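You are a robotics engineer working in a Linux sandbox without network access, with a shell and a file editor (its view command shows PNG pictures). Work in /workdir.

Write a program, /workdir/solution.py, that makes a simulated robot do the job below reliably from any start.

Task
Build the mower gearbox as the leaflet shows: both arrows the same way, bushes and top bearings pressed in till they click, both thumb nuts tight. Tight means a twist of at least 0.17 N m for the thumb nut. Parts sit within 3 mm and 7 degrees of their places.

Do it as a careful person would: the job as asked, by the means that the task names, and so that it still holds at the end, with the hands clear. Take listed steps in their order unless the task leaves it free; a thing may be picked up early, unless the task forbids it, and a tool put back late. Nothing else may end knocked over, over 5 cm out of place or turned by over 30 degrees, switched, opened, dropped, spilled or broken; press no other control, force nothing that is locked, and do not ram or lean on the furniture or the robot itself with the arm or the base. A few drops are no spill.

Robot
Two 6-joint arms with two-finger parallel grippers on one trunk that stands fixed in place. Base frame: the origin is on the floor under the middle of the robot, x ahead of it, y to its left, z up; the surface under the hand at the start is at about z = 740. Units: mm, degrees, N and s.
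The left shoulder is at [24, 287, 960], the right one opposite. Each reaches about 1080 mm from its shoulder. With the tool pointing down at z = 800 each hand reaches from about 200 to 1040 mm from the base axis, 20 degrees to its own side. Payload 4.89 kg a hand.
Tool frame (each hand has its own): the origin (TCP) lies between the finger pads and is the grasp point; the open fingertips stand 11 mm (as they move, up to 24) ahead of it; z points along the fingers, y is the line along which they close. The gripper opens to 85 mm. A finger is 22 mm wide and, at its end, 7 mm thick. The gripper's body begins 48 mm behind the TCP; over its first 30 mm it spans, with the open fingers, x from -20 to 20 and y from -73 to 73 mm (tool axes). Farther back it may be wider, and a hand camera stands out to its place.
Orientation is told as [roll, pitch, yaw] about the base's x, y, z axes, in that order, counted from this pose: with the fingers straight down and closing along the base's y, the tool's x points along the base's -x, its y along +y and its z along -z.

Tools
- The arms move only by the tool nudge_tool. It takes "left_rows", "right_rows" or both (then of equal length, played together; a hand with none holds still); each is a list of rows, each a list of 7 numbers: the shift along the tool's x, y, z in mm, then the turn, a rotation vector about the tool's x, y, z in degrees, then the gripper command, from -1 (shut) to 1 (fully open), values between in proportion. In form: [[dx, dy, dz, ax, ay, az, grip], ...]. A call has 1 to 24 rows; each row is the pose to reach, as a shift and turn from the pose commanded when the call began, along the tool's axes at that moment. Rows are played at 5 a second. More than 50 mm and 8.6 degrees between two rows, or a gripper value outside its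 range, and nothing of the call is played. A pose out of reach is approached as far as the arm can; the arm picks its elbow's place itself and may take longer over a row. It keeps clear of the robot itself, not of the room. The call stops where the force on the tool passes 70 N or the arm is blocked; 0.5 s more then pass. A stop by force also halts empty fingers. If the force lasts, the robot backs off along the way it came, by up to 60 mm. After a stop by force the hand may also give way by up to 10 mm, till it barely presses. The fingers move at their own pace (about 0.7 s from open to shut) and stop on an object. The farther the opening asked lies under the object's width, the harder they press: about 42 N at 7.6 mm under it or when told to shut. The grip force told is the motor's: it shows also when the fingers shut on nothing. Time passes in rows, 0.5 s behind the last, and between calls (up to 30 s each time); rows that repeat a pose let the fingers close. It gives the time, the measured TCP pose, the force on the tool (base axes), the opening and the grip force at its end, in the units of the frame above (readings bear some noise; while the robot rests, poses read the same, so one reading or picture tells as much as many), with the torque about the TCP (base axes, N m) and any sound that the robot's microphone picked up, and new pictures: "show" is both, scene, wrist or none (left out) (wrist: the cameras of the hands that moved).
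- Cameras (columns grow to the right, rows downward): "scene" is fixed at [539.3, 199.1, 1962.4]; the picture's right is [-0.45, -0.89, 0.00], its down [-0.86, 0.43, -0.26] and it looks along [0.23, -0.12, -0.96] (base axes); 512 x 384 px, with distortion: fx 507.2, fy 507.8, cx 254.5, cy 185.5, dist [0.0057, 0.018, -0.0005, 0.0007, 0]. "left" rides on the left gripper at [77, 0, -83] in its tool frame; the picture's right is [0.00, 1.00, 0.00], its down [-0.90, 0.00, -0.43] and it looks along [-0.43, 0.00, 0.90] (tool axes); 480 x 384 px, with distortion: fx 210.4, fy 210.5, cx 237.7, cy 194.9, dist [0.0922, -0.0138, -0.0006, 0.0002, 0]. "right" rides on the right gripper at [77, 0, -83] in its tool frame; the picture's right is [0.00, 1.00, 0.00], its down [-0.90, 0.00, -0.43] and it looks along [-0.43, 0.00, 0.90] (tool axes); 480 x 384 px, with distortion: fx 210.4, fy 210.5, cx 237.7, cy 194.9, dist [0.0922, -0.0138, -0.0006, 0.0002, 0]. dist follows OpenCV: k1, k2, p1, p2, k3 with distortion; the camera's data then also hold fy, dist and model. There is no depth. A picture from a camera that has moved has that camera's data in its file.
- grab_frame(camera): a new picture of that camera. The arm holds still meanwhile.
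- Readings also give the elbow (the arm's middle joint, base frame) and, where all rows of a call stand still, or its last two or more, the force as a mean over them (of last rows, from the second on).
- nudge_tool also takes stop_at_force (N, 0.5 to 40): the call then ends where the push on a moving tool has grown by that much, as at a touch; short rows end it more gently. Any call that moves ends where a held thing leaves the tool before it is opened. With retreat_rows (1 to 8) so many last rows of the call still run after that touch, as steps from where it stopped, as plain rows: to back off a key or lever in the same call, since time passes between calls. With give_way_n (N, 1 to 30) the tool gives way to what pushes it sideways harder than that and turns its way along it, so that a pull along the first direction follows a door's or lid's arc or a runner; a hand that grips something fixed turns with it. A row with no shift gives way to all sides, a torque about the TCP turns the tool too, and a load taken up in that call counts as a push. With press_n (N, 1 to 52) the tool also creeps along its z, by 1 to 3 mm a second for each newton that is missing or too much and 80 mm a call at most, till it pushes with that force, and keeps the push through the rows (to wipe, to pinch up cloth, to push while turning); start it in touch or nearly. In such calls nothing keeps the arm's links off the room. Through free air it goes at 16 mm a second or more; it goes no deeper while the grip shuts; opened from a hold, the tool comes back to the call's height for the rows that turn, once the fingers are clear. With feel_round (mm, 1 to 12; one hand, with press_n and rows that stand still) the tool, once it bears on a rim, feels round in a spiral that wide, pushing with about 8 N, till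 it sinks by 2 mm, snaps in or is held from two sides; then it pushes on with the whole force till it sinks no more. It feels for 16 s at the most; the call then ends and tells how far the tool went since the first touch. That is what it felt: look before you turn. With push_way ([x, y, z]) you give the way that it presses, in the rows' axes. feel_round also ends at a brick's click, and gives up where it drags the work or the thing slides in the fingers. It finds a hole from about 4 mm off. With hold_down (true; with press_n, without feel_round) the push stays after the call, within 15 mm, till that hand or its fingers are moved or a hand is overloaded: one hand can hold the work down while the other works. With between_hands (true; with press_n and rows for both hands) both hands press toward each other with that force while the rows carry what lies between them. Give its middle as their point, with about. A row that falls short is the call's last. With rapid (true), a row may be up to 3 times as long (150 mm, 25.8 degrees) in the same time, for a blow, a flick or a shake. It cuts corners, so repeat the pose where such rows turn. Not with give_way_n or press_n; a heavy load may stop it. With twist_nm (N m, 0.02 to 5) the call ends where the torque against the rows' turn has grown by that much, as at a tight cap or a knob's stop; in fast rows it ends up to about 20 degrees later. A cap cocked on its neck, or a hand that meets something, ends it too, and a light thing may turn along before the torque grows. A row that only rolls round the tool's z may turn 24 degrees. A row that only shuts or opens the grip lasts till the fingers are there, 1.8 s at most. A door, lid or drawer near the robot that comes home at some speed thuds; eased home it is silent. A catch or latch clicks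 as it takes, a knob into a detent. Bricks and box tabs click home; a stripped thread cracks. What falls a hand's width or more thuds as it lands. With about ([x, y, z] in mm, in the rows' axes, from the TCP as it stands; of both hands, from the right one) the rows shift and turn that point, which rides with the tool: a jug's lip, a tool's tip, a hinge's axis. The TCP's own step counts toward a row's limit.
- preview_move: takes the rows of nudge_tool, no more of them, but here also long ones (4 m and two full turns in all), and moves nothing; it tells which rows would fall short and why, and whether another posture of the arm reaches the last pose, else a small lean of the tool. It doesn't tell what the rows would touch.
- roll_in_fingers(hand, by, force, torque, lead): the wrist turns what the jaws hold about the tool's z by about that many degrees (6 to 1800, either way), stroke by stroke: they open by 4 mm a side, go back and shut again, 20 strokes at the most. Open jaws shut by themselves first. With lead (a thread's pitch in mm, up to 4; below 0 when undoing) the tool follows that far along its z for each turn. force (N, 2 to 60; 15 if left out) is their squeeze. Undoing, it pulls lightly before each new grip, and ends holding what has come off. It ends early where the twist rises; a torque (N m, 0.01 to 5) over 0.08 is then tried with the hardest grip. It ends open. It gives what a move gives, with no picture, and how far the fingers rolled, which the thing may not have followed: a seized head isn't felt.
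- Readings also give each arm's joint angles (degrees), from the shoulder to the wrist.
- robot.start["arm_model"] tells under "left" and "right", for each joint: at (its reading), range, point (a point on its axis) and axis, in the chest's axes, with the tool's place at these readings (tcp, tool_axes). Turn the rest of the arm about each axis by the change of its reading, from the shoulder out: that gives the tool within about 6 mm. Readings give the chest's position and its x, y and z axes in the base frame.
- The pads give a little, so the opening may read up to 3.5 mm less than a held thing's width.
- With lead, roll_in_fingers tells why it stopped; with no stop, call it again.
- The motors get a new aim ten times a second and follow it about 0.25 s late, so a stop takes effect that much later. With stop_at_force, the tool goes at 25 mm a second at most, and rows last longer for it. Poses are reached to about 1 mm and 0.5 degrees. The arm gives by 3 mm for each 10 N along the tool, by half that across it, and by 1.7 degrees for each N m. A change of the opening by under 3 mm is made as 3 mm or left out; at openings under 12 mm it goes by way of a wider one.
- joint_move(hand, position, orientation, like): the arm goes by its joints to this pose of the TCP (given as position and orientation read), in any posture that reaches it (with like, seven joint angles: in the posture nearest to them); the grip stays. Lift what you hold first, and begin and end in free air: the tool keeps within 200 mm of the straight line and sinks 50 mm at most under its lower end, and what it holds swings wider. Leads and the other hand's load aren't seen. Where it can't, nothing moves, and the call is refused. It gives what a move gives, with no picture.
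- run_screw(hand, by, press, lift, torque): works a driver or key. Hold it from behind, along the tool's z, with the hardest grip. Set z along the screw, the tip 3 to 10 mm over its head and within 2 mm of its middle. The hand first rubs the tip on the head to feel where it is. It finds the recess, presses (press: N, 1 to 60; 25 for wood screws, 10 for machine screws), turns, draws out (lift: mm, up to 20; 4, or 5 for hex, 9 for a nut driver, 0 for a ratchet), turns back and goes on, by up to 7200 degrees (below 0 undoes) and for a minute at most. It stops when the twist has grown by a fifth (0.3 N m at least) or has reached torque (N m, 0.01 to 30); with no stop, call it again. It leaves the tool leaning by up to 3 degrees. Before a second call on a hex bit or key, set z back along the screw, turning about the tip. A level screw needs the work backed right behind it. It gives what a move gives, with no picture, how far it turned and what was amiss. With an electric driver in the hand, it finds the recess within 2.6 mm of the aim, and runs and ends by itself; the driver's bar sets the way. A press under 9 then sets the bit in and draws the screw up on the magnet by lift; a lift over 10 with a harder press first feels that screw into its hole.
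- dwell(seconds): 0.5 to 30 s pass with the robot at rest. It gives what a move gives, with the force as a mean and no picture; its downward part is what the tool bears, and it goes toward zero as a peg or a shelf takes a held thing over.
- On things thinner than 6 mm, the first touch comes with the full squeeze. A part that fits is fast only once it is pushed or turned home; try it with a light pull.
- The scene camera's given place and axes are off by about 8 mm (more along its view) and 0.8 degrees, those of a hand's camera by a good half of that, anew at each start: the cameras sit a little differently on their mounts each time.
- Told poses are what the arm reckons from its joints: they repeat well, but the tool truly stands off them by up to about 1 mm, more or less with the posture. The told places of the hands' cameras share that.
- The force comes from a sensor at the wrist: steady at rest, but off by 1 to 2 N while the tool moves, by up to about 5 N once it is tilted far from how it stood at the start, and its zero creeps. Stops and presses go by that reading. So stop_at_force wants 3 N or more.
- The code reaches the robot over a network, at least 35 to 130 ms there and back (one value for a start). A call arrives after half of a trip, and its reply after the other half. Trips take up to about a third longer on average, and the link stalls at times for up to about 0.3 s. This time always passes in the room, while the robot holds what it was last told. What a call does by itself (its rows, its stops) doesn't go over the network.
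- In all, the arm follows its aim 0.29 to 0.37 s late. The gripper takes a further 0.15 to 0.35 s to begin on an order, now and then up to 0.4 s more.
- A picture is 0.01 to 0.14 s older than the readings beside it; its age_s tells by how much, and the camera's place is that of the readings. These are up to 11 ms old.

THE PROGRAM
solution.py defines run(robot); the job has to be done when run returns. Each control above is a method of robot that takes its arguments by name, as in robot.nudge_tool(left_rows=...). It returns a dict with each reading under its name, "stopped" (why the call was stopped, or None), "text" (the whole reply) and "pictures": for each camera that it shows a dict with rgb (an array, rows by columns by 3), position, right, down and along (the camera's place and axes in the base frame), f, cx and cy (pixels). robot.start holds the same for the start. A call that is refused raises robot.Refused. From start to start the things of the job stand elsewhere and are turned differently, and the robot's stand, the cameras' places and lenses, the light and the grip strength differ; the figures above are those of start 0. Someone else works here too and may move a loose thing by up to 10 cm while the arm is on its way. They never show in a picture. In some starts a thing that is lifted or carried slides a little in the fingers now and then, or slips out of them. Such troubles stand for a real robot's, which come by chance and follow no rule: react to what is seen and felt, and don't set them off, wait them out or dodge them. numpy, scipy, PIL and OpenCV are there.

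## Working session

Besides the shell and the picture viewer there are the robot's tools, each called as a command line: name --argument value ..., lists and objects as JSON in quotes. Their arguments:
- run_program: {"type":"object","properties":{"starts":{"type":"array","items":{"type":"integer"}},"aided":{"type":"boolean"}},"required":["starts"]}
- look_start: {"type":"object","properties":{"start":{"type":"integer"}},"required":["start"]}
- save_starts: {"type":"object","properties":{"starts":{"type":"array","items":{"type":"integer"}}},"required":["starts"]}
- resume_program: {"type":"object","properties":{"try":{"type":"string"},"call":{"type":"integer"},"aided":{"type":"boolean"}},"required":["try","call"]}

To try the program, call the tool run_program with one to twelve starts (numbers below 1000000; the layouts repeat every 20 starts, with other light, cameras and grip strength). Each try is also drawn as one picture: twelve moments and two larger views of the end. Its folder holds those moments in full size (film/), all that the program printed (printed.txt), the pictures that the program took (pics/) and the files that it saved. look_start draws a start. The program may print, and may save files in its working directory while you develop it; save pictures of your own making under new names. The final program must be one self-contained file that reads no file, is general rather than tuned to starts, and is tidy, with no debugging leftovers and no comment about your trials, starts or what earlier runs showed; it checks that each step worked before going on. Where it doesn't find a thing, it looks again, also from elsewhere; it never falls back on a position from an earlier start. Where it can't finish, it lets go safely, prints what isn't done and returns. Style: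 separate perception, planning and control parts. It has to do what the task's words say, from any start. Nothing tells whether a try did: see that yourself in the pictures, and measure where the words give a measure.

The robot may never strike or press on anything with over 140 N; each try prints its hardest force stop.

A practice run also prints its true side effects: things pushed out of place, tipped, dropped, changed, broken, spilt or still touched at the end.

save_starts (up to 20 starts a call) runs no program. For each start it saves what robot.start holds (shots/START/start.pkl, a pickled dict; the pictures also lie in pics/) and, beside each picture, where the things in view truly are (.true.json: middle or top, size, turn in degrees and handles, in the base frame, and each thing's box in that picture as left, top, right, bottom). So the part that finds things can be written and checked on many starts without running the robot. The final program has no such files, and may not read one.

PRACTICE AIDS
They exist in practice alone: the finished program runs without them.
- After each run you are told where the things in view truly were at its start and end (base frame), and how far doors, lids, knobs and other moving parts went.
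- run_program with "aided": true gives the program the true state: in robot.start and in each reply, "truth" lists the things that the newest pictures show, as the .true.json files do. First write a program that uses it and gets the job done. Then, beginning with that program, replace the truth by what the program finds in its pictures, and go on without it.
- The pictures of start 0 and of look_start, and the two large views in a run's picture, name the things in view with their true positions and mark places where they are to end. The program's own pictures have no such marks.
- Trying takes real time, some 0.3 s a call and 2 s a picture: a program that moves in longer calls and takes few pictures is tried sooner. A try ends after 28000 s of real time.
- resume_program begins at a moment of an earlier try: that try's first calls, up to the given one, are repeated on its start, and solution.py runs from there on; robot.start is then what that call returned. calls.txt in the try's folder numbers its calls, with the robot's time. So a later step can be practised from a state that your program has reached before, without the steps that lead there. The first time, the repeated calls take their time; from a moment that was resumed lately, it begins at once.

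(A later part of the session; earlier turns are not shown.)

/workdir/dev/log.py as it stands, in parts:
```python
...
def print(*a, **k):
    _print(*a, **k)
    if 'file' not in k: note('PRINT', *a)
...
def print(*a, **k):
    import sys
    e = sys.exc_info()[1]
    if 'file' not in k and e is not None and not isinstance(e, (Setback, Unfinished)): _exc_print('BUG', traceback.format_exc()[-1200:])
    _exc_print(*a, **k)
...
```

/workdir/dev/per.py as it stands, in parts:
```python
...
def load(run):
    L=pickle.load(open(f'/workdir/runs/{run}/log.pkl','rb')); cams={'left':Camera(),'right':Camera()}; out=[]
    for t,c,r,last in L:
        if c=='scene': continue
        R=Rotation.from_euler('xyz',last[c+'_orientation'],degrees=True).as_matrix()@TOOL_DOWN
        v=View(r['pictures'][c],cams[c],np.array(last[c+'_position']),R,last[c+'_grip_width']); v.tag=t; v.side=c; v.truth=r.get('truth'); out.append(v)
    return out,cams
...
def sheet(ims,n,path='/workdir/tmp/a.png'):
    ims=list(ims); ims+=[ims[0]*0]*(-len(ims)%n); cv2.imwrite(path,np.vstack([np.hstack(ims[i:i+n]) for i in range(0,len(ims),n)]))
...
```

View /workdir/tmp/c114.png

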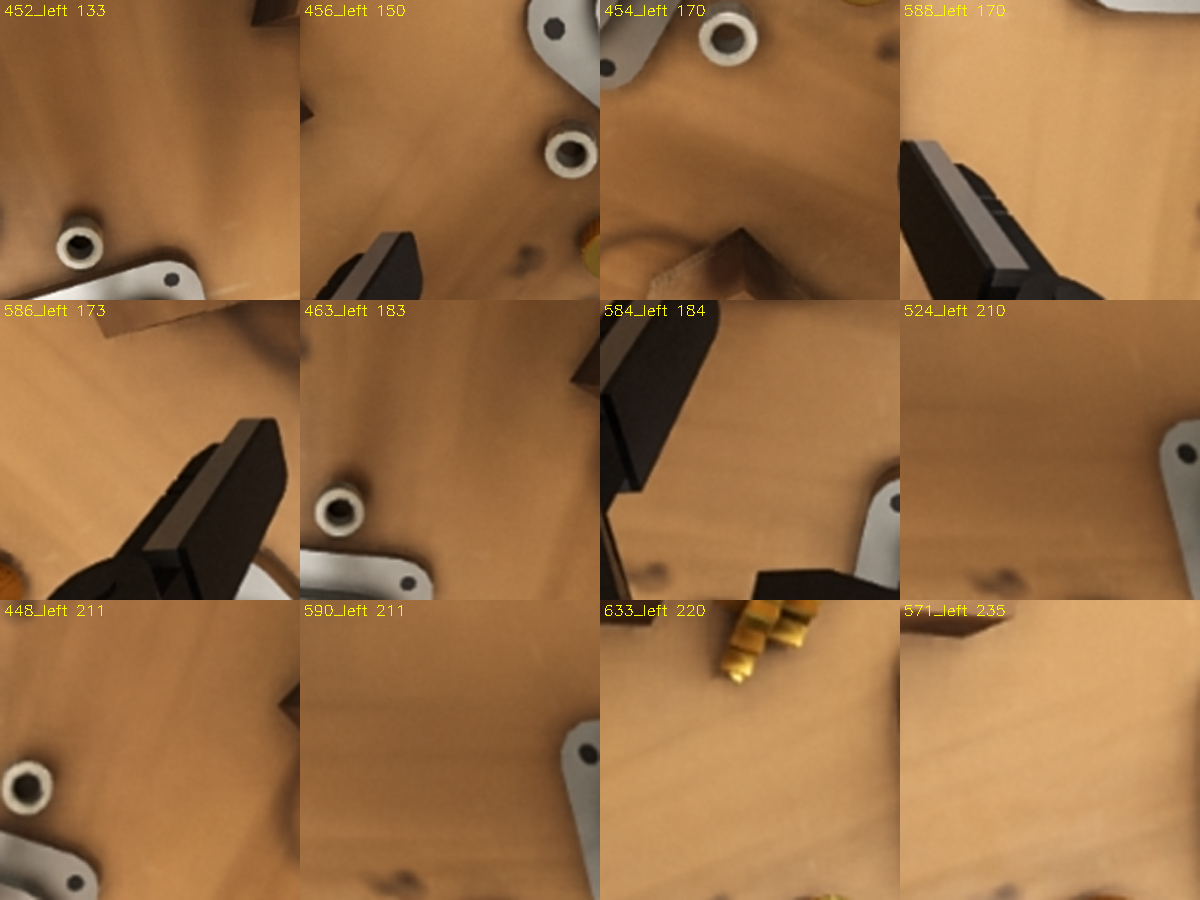

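```bash
cd /workdir; ls runs/050_start114/pics | grep png | tail -75 | tr '\n' ' '; cat > dev/sheet.py <<'E'
import sys,cv2,numpy as np,glob
d=sys.argv[1]; lo,hi=int(sys.argv[2]),int(sys.argv[3]); step=int(sys.argv[4]) if len(sys.argv)>4 else 1
fs=[f for f in sorted(glob.glob(d+'/pics/*.png')) if lo<=int(f.split('/')[-1].split('_')[0])<=hi][::step][:16]
ims=[]
for f in fs:
    im=cv2.resize(cv2.imread(f),(480,384)); cv2.putText(im,f.split('/')[-1],(3,15),0,.5,(0,255,255),1); ims.append(im)
while len(ims)%4: ims.append(np.zeros_like(ims[0]))
cv2.imwrite('tmp/sheet.png',np.vstack([np.hstack(ims[i:i+4]) for i in range(0,len(ims),4)]))
E
python3 dev/sheet.py runs/050_start114 495 545
```

```text
448_left.png 450_left.png 452_left.png 454_left.png 456_left.png 458_left.png 461_left.png 463_left.png 477_left.png 480_left.png 482_left.png 496_left.png 499_left.png 501_left.png 522_left.png 524_left.png 526_left.png 528_left.png 533_right.png 535_right.png 537_right.png 539_right.png 541_right.png 543_right.png 545_right.png 547_right.png 549_right.png 551_right.png 553_right.png 555_right.png 558_left.png 560_left.png 562_left.png 564_left.png 567_left.png 569_left.png 571_left.png 573_left.png 575_left.png 577_left.png 579_left.png 581_left.png 584_left.png 586_left.png 588_left.png 590_left.png 592_left.png 594_left.png 597_right.png 600_right.png 602_right.png 604_right.png 606_right.png 608_right.png 610_right.png 612_right.png 614_right.png 616_right.png 618_right.png 620_right.png 623_left.png 625_left.png 627_left.png 629_left.png 631_left.png 633_left.png 635_left.png 637_left.png 639_left.png 641_left.png 644_left.png 646_left.png 649_right.png 651_right.png 653_right.png 
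```

View /workdir/tmp/sheet.png

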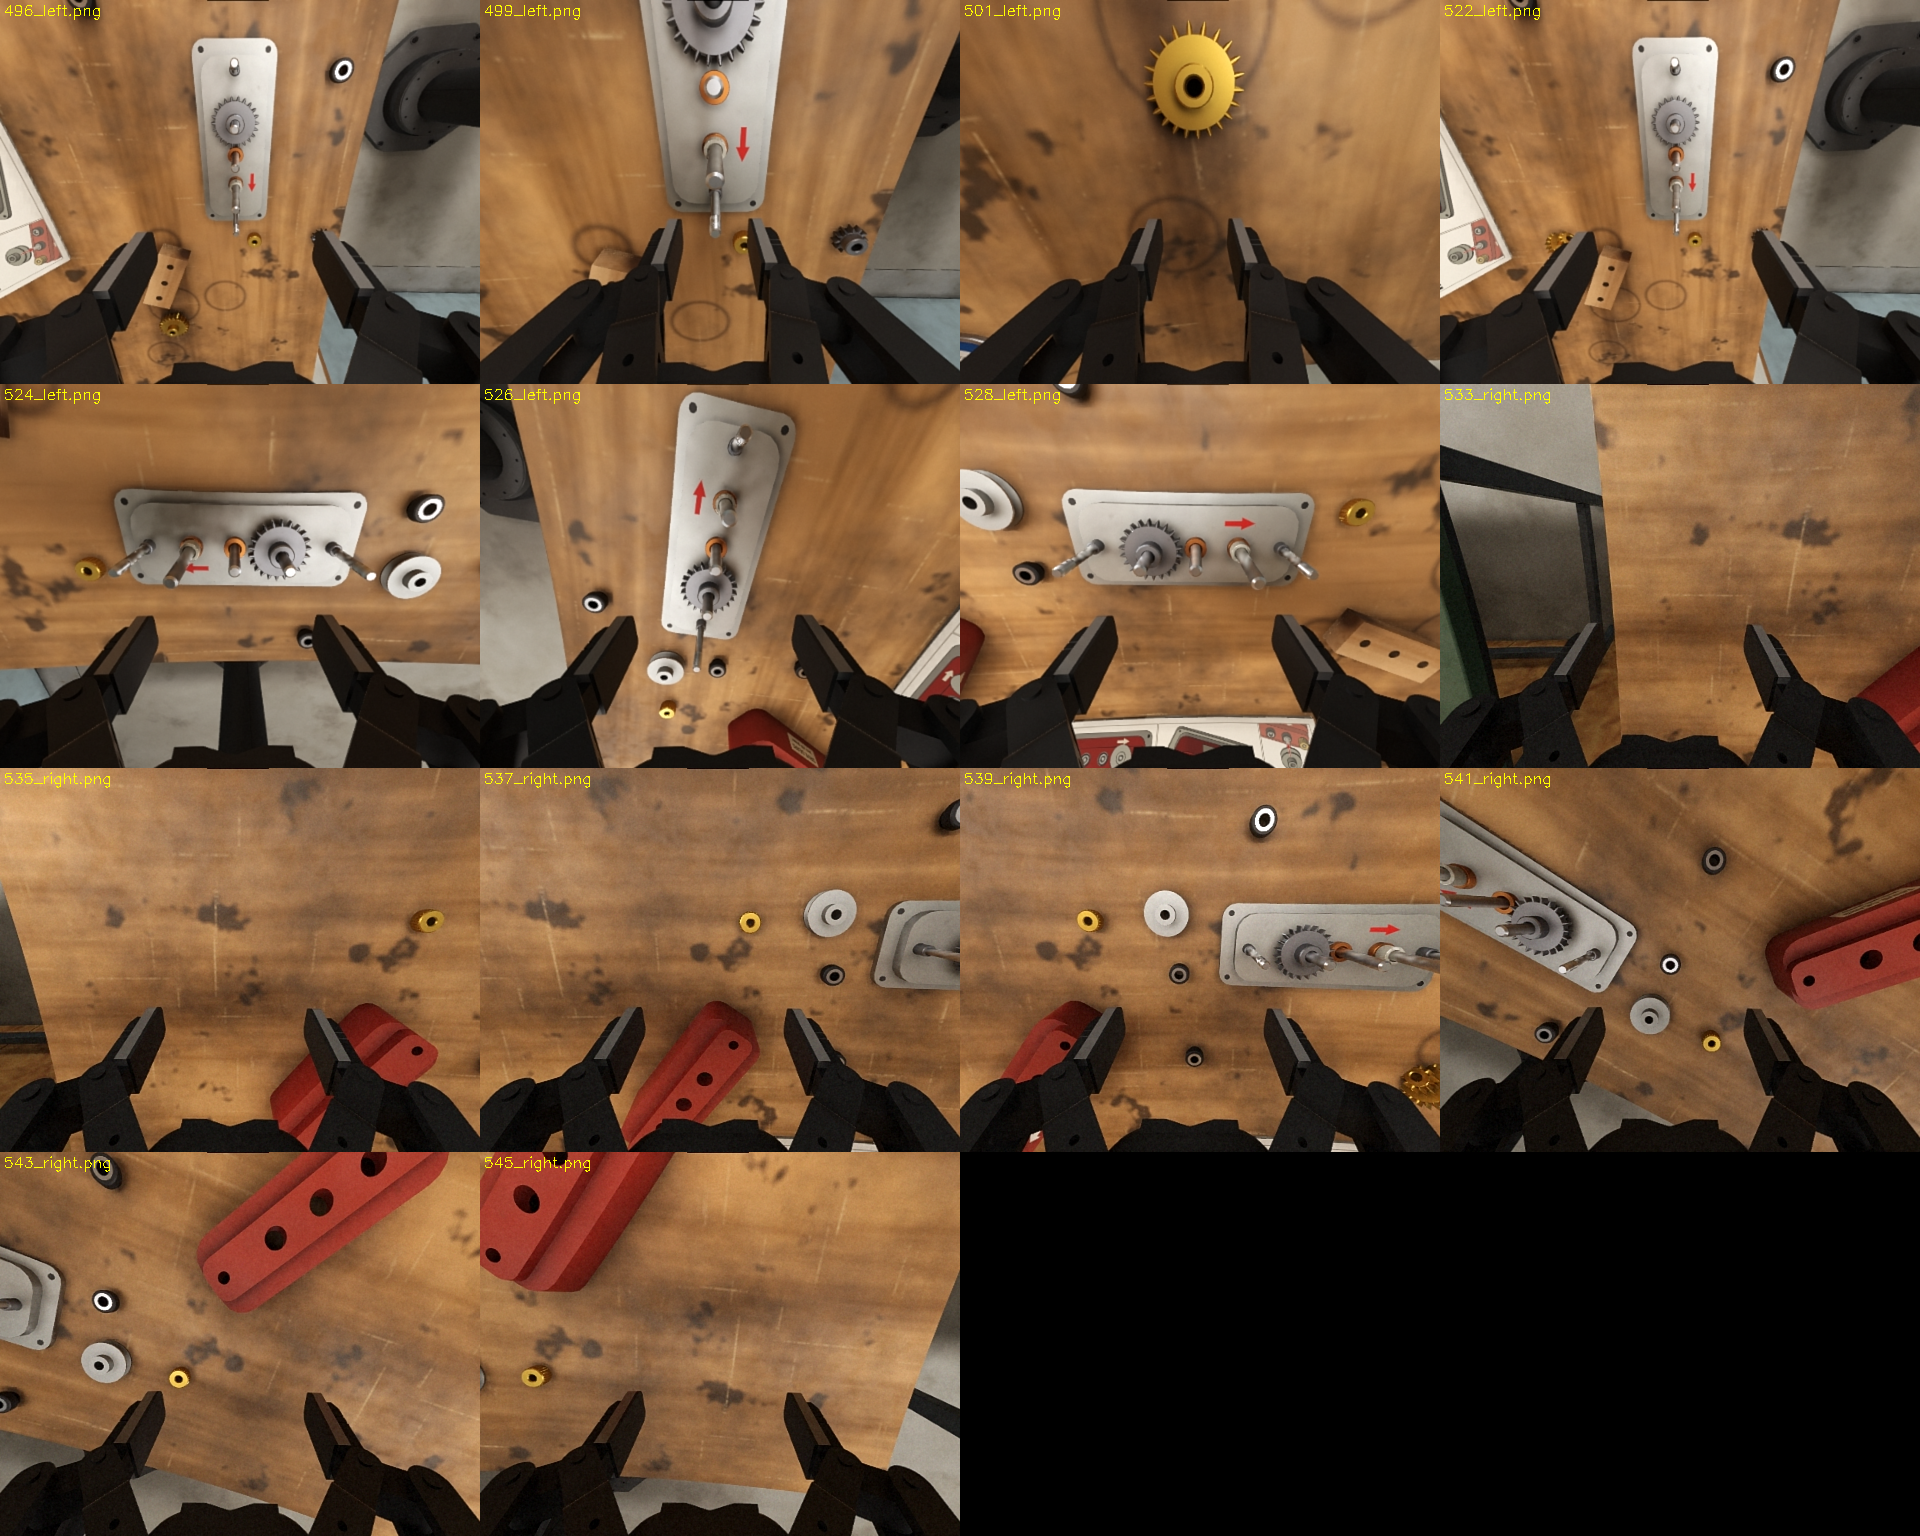

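```bash
cd /workdir; cat > dev/brass.py <<'E'
import json,glob,numpy as np,cv2
out=[]
for f in sorted(glob.glob('runs/050_start114/pics/*.json')):
    n=int(f.split('/')[-1].split('_')[0])
    if n<520: continue
    j=json.load(open(f)); im=cv2.imread(f[:-5]+'.png'); h=cv2.cvtColor(im,cv2.COLOR_BGR2HSV)
    m=((h[...,0]>=17)&(h[...,0]<=30)&(h[...,1]>190)&(h[...,2]>50)).astype(np.uint8)
    m=cv2.morphologyEx(m,cv2.MORPH_CLOSE,np.ones((7,7),np.uint8))
    k,l,st,c=cv2.connectedComponentsWithStats(m)
    for i in range(1,k):
        d=np.array(j['along'])+np.array(j['right'])*(c[i][0]-j['cx'])/j['f']+np.array(j['down'])*(c[i][1]-j['cy'])/j['f']
        t=(750-j['position'][2])/d[2]; p=np.array(j['position'])+t*d
        size=max(st[i][2:4])*t/j['f']
        if size>38 and st[i][4]>60 and p[1]>100:
            print(n,p.round(),round(size),round(t))
            r=int(max(25,50*j['f']/t)); u,v=map(int,c[i]); pad=cv2.copyMakeBorder(im,99,99,99,99,0)
            cr=cv2.resize(pad[v+99-r:v+99+r,u+99-r:u+99+r],(300,300),interpolation=cv2.INTER_CUBIC); cv2.putText(cr,f'{n} {p[:2].round()}',(3,15),0,.5,(0,255,255),1); out.append(cr)
out=out[:20]
while len(out)%5: out.append(np.zeros((300,300,3),np.uint8))
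cv2.imwrite('tmp/c114.png',np.vstack([np.hstack(out[i:i+5]) for i in range(0,len(out),5)]))
E
python3 dev/brass.py
```

```text
522 [985. 162. 750.] 46 370
539 [987. 182. 750.] 53 299
562 [929. 141. 750.] 42 285
567 [969. 158. 750.] 45 243
569 [941. 147. 750.] 58 214
577 [929. 124. 750.] 58 264
579 [935. 140. 750.] 58 263
581 [925. 168. 750.] 54 256
584 [904. 145. 750.] 47 164
588 [908. 143. 750.] 49 159
631 [878. 164. 750.] 52 219
644 [847. 159. 750.] 54 263
```

View /workdir/tmp/c114.png

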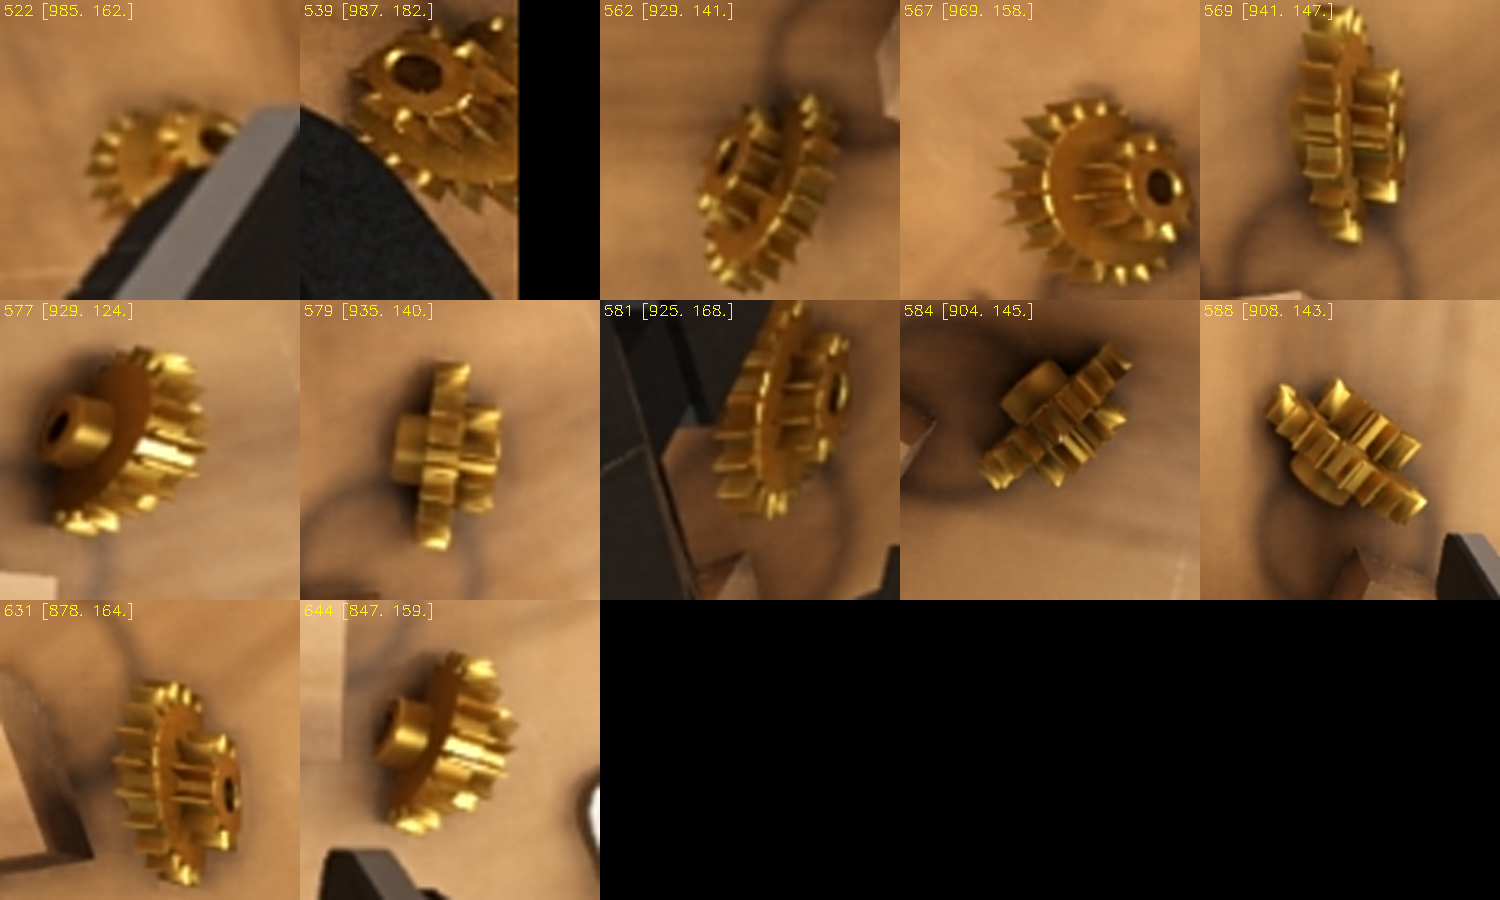

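```bash
cd /workdir; grep -l "pop" runs/*/notes.txt | head -30; grep -h -B3 -A3 "'.*pop" runs/0[2-4]*/notes.txt | cut -c1-190 | head -90
```

```text
runs/023_start1/notes.txt
runs/026_start11/notes.txt
runs/027_start18/notes.txt
runs/030_start7/notes.txt
[259 493]    truth in hand short shaft [0.46 0.33 0.3 ] tilt 0 
[259 493]   body [777.1    2.95 740.11] 92.32 moved [-0.03 -0.03  0.11] 0.06 0.71 306
[262 498]   lowered 23.7 end 5.2 yaw 242 F [3.5 1.6 0.8] w 9.9
[263 517]    !! left nudge_tool [778.2, -0.3, 827.5] [-8.0, 1.2, 10.5] 9.6 ['pop']  []
[264 518]   lowered 5.3 end 5.2 yaw 242 F [-8.2  1.7 10.7] w 9.9
[266 522] STEP short shaft cpu 38
[269 525]   locate short shaft None moved False
--
[300 571]   locate double gear [853.18 130.15 740.  ] moved [-0.17  0.59  0.  ]
[303 577]   picked left double gear yaw 19 tilt 0 lean 0 w 21.1 [ 0.9 -0.6  0.3] tips 23.8
[307 589]   lowered 34.5 end 21.5 yaw 353 F [-0.4  0.1 -1.5] w 21.1
[310 592]    !! left nudge_tool [724.1, 3.3, 822.8] [-0.4, -0.1, -1.0] 21.1 ['pop'] stopped in row 6 (left hand): the force on the tool changed by as much as was asked; the commanded pose no
[311 593]    !! left nudge_tool [723.1, 3.2, 823.3] [0.0, -0.6, -0.8] 21.1 ['snap']  []
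[311 593]   lowered 35.2 end 21.5 yaw 361 F [ 0.  -0.6 -0.8] w 21.1
[315 598]   lowered 26.5 end 21.5 yaw 345 F [-0.3 -0.4 -1.8] w 21.1
--
[640 1288]   lowered 91.9 end 21.5 yaw 90 F [ 0.3  0.1 -2.4] w 22.0
[642 1306]    !! left nudge_tool [767.9, -17.9, 867.8] [-0.1, 0.6, 0.2] 21.2 [] stopped in row 2 (left hand): it sank and bears again, or is held from two sides []
[644 1308]   lowered 90.6 end 21.5 yaw 90 F [ 0.6  0.6 -1.9] w 21.2
[646 1327]    !! left nudge_tool [767.0, -18.6, 867.5] [0.0, 0.3, 6.4] 21.2 ['pop']  []
[648 1329]   lowered 89.7 end 21.5 yaw 90 F [ 0.3 -0.2 -2.4] w 21.2
[649 1330] PRINT large gear: the large gear does not go into its place
[652 1337]   lowered 2.6 end -3.5 yaw 88 F [ 0.   0.9 -1.6] w 21.2
--
[1063 2060]   body [748.58  85.85 740.38] 141.43 moved [-0.05  0.13  0.38] -0.02 0.71 225
[1065 2063]   locate short shaft [920.9  365.72 746.  ] moved [-0.43  0.02  0.  ]
[1068 2070]   picked left short shaft yaw 65 tilt 0 lean 0 w 10.1 [-0.4 -0.2  0.8] tips 55.8
[1070 2077]    !! left nudge_tool [749.6, 87.9, 858.2] [2.7, 3.7, 2.0] 10.1 ['pop']  []
[1072 2080]   lowered 30.7 end 2.5 yaw 321 F [4.5 5.9 0. ] w 10.3
[1074 2082]   lowered 31.2 end 2.5 yaw 321 F [ 6.1  5.3 -0.5] w 10.3
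[1076 2084]   lowered 31.3 end 2.5 yaw 321 F [ 3.5  6.1 -0.6] w 10.3
```

View /workdir/runs/050_start118/film.png

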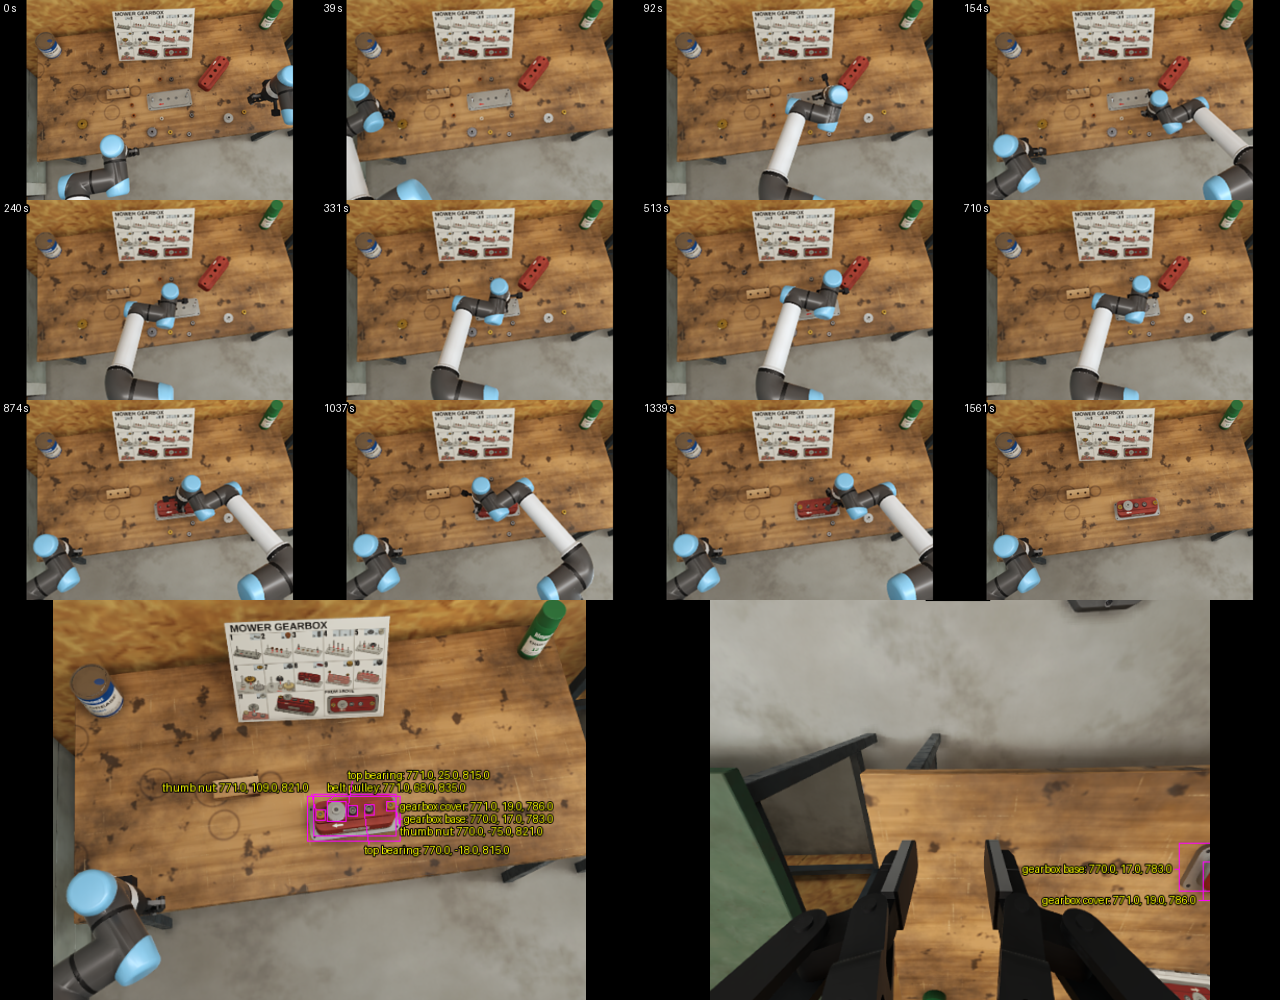

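```bash
cd /workdir; cat src/16_strays.py
```

```text
# ----------------------------------------------------------------------------------------------
# Perception: parts that have been dropped or moved
# ----------------------------------------------------------------------------------------------

TINTS = {'steel': (-0.45, 0.89), 'bronze': (0.73, -0.68), 'brass': (0.0, -1.0)}


class Change:
    """What is new in a picture, against an earlier one from the same pose."""

    def __init__(self, before, after):
        pixels = np.indices(after.rgb.shape[1::-1]).T
        same = before.project(after.on_level(pixels, BENCH_Z + DECK_TOP)).reshape(pixels.shape)
        old, new = (cv2.GaussianBlur(tones, (0, 0), 1.0) for tones in (before.sample(before.tones(), same), after.tones()))
        new -= np.median(new - old, (0, 1))
        beyond = np.maximum(new - cv2.dilate(old, None), cv2.erode(old, None) - new).max(2)
        self.view, self.news = after, np.clip(beyond / 0.06 - 0.5, 0, 1) * before.clear(same) * (after.mask > 0)

    def at(self, points, blur=0.5):
        return self.view.sample(cv2.GaussianBlur(self.news, (0, 0), blur), self.view.project(points))

    def favours(self, part, unseen):
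        """From -0.4 where a part's silhouette is as it was before, to 0.6 where all of it is new."""
        points = np.concatenate([Outline.circle((0, 0, z), 0.7 * radius, count=10).points for bottom, top, radius in part.kind.tiers
                                 for z in np.linspace(bottom + 1, top - 1, 6)]) @ part.axes.T + part.origin
        return np.where(self.view.sees(points), self.at(points) - 0.4, unseen).mean()


class Ground:
    """Where a stray part can be: on the bench or on what stands there, or upright in one of its perches."""

    def __init__(self, base, ends, supports, leaflet, perches, others, disproved, change):
        self.base, self.ends, self.leaflet = base, ends, leaflet
        self.perches, self.others, self.disproved, self.change = perches, others, disproved, change
        self.studs = np.array([base.point(along) for along in STUDS])
        supports = supports[np.linalg.norm(supports[:, None, :2] - self.studs[:, :2], axis=2).min(1) > 4.5]
        self.heights, self.tree = np.r_[supports[:, 2], BENCH_Z], cKDTree(supports[:, :2])

    def under(self, points):
        nearest = self.tree.query(points[:, :2], 8, distance_upper_bound=5.0)[1]
        return np.c_[points[:, :2], self.heights[nearest].max(1)]

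    def gap(self, point):
        return self.tree.query(point[:2])[0]

    def off_limits(self, point):
        """Whether a place is at the leaflet, off the bench or beyond what the arms reach."""
        on_bench = point[0] < 1100 and max(self.ends[0] + 8, -760) < point[1] < min(self.ends[1] - 8, 760)
        return not on_bench or np.linalg.norm((self.leaflet - point)[:, :2], axis=1).min(initial=99) < 15

    def free(self, part):
        at_stud = part.kind not in (DOWEL, NUT) and min(apart(part.foot, stud) for stud in self.studs) < 9
        level = [1, 1, part.kind not in SHAFTS or part.tilt != 0]
        alone = all(np.linalg.norm((part.middle - other.middle) * level) > 9 for other in self.others)
        return alone and not (at_stud or self.off_limits(part.foot))

    def rate(self, sighting):
        """How far a sighting can be trusted. Steel hardly stands out on the gearbox, so there it counts whether it is new."""
        part = sighting.part
        on_base = beside(part.foot, self.base, BASE_HALF) < 8
        like_flange = on_base and beside(part.foot, self.base, COVER_HALF) > 0 and abs(part.tilt - 90) < 8
        novelty = self.change.favours(part, -0.25 * like_flange) if self.change and on_base else -0.25 * like_flange
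        like_stain = max(0.35 - sighting.agreement, 0)
        missed = sum(alike(part, other) for other in self.disproved)
        return sighting.score + novelty - 2 * like_stain - 0.12 * missed - 0.5 * (not self.free(part))


def alike(a, b):
    agreement = a.axes[:, 2] @ b.axes[:, 2]
    return a.kind is b.kind and np.linalg.norm(a.foot - b.foot) < 6 and (abs(agreement) if a.kind.alike_both_ways else agreement) > 0.8


def tint(metal, hues):
    """How far colours are off the wood's, towards a metal's: from about 0 to 1."""
    return np.clip(hues @ np.float32(TINTS[metal]) / 0.35, -0.3, 1)


@lru_cache(maxsize=8)
def picture_tint(view, metal):
    return tint(metal, view.hues(np.indices(view.rgb.shape[1::-1]).T).astype(np.float32))


@lru_cache
def tinted_tiers(kind, standing):
    """The rims of the tiers that show a part's colour. The side of a standing shaft only mirrors the wood."""
    tiers = ((kind.height - 3, kind.height, kind.radius),) if standing and kind in SHAFTS else kind.cores + kind.walls
    return np.array([np.concatenate([Outline.circle((0, 0, z), radius, count=20).points for z in (bottom, top)])
                     for bottom, top, radius in tiers])


def stands_out(view, part, shifts):
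    """For each shift of a part, how well its silhouette matches a patch of its colour in the picture (up to 1)."""
    rims = tinted_tiers(part.kind, part.tilt == 0) @ part.axes.T + part.origin
    hulls, middle = view.project(rims), rims.mean((0, 1))
    margin = 2 + round(4 * view.focus[0] / np.linalg.norm(middle - view.eye))
    corner = np.floor(np.min(hulls, (0, 1))) - margin
    size = np.ceil(np.max(hulls, (0, 1)) - corner).astype(int) + margin + 1
    cover = np.zeros(size[::-1] * 3, np.uint8)
    for hull in hulls:
        cv2.fillConvexPoly(cover, cv2.convexHull(np.round(3 * (hull - corner) + 1).astype(np.int32)), 255)
    cover = cv2.GaussianBlur(cv2.resize(cover, size, interpolation=cv2.INTER_AREA), (0, 0), 1.0)
    cells = np.argwhere(cv2.distanceTransform((cover < 128).view(np.uint8), cv2.DIST_L2, 3).T < margin)
    cells = cells[view.clear(cells + corner)][::1 + len(cells) * len(shifts) // 100000]
    inside = cover.T[tuple(cells.T)] / 255
    if (inside > 0.5).sum() < 8:
        return np.zeros(len(shifts))
    pixels = cells + corner + (view.project(middle + shifts) - view.project(middle))[:, None]
    tints = view.sample(picture_tint(view, part.kind.metal), pixels)
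    return tints @ (inside - inside.mean()) / len(inside) / np.sqrt((inside.var() + 1e-6) * (tints.var(1) + 0.02))


def weigh(views, part, shifts, blur):
    """The shift of a part that suits the pictures best, by its edges and its silhouette alike."""
    edges, extent = 0.0, 1
    for view in views:
        outline = part.outline(view.eye)
        edges += match(view, outline, shifts, blur)
        extent += max(view.sees(outline.points).sum(), 0.75 * len(outline.points))
    scores = edges / extent + np.mean([stands_out(view, part, shifts) for view in views], 0)
    return Sighting(replace(part, foot=part.foot + shifts[scores.argmax()]), edges[scores.argmax()] / extent, scores.max(), extent)


def rough_sightings(views, kind, tile, ground):
    """For each way that a part can lie on a square of places, where it suits the pictures. The best come first."""
    middle, feet = tile.mean(0), ground.under(tile)
    reach, step = np.ptp(tile[:, 0]), min(20.0, 600.0 / kind.height)
    sightings = [weigh(views, part, level_grid(1, 1.0), 1.5) for part in ground.perches if apart(part.foot, middle) < reach]
    for tilt in kind.rests:
        propped = kind in SHAFTS and tilt % 90
        if not propped or ground.gap(middle) < kind.height / 2 + reach / 2:
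            yaws = np.arange(0, 180 if kind.alike_both_ways and tilt == 90 else 360, step) if tilt % 180 else [0.0]
            sightings += [weigh(views, Part(kind, middle, yaw, tilt), (tile if propped else feet) - middle, 1.5) for yaw in yaws]
    return sorted((sighting for sighting in sightings if ground.free(sighting.part)), key=lambda sighting: -sighting.score)


def settle(views, part, ground):
    """Brings a part's place, and its tilt unless it stands, to where they suit the pictures best."""
    kind = part.kind
    angle = 60 / (kind.height + kind.radius)
    for step in (2.0, 1.0, 1.0, 0.5):
        turns, rises = ([(0, 0), (2, 0), (-2, 0), (0, 1), (0, -1)], (-0.5, 0, 0.5)) if part.tilt % 180 else ([(0, 0)], (0,))
        options = [Part(kind, part.middle - kind.depth(part.tilt + tilt) * UP, part.yaw + yaw, part.tilt + tilt)
                   for yaw, tilt in np.multiply(turns, angle * step)]
        shifts = np.concatenate([level_grid(step, step / 2) + rise * step * UP for rise in rises])
        best = max((weigh(views, option, shifts, 0.8) for option in options), key=lambda sighting: sighting.score)
        part = best.part
    part.foot[2] = max(part.foot[2], BENCH_Z)
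    best.score = ground.rate(best) - 0.3 * (len(views) < 2)
    return best


def spaced(spots, distance, count):
    """The first of the spots that keep this distance from each other."""
    chosen = []
    for spot in spots:
        if len(chosen) < count and all(apart(spot, other) > distance for other in chosen):
            chosen.append(spot)
    return chosen


def likely_spots(views, kind, ground):
    """Places where the pictures show a speck of a part's colour, or something new."""
    level, spacing = min(kind.radius, kind.height / 2), 8 + kind.radius / 2
    specks = Chart(views, partial(tint, kind.metal), BENCH_Z + level, 7 + 2 * int(kind.radius / 3)).peaks(300, 0.4 + kind.radius / 12)
    specks = [speck for speck in specks if not ground.off_limits(speck)
              and all(apart(speck, other.foot) > other.kind.radius for other in ground.others)]
    on_base = [speck for speck in specks if beside(speck, ground.base, BASE_HALF) == 0]
    on_bench = [speck for speck in specks if beside(speck, ground.base, BASE_HALF) > 0]
    if ground.change:
        spots = ground.under(ground.base.point(BODY_MIDDLE) + level_grid(180, 4))
        news = ground.change.at(spots + level * UP, 2.5)
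        on_base = spaced(spots[np.argsort(-news)[:np.sum(news > 0.25)]], spacing, 7) + on_base
    return spaced(on_bench, spacing, 12) + spaced(on_base, spacing, 9)


def find_strays(views, kind, last, ground):
    """Searches pictures for a part that was last known to be at a place. Gives the likeliest sightings first."""
    tiles = [np.r_[spot[:2], BENCH_Z] + level_grid(6 + max(kind.radius, kind.height / 2) / 2, 2.0) for spot in likely_spots(views, kind, ground)]
    tiles += [np.r_[last[:2], BENCH_Z] + shift + level_grid(18, 2.0) for shift in level_grid(36, 36)]
    sightings, found = [], []
    for tile in tiles:
        if near := views_on(views, tile.mean(0) + 10 * UP, 4):
            sightings += [settle(near, rough.part, ground) for rough in rough_sightings(near, kind, tile, ground)[:1]]
    for sighting in sorted(sightings, key=lambda sighting: 0.0005 * min(apart(sighting.part.foot, last), 400) - sighting.score):
        if sighting.score > 0.6 and all(apart(sighting.part.foot, other.part.foot) > 10 for other in found):
            found.append(sighting)
    return found


def examine(views, guess, ground):
    """Tells from close pictures how a part lies near a guess.

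    Of two ways to lie that fit about equally, the one that explains more edges wins, or else standing upright.
    """
    kind, views, chosen = guess.kind, views_on(views, guess.middle, 4), []
    if not views:
        return Sighting(guess, 0.0, 0.0)
    for rough in rough_sightings(views, kind, np.r_[guess.foot[:2], BENCH_Z] + level_grid(9, 1.5), ground):
        rivals = [part for part in chosen if part.tilt == rough.part.tilt]
        if len(rivals) < 2 and not any(alike(rough.part, part) for part in rivals):
            chosen.append(rough.part)
    sightings = [settle(views, part, ground) for part in chosen + [guess]]
    most, steadiness = max(sighting.extent for sighting in sightings), 0.1 if kind.cores else 0.03
    return max(sightings, key=lambda each: each.score + (each.agreement - 0.3) * (each.extent / most - 1) + steadiness * (each.part.tilt == 0))
```

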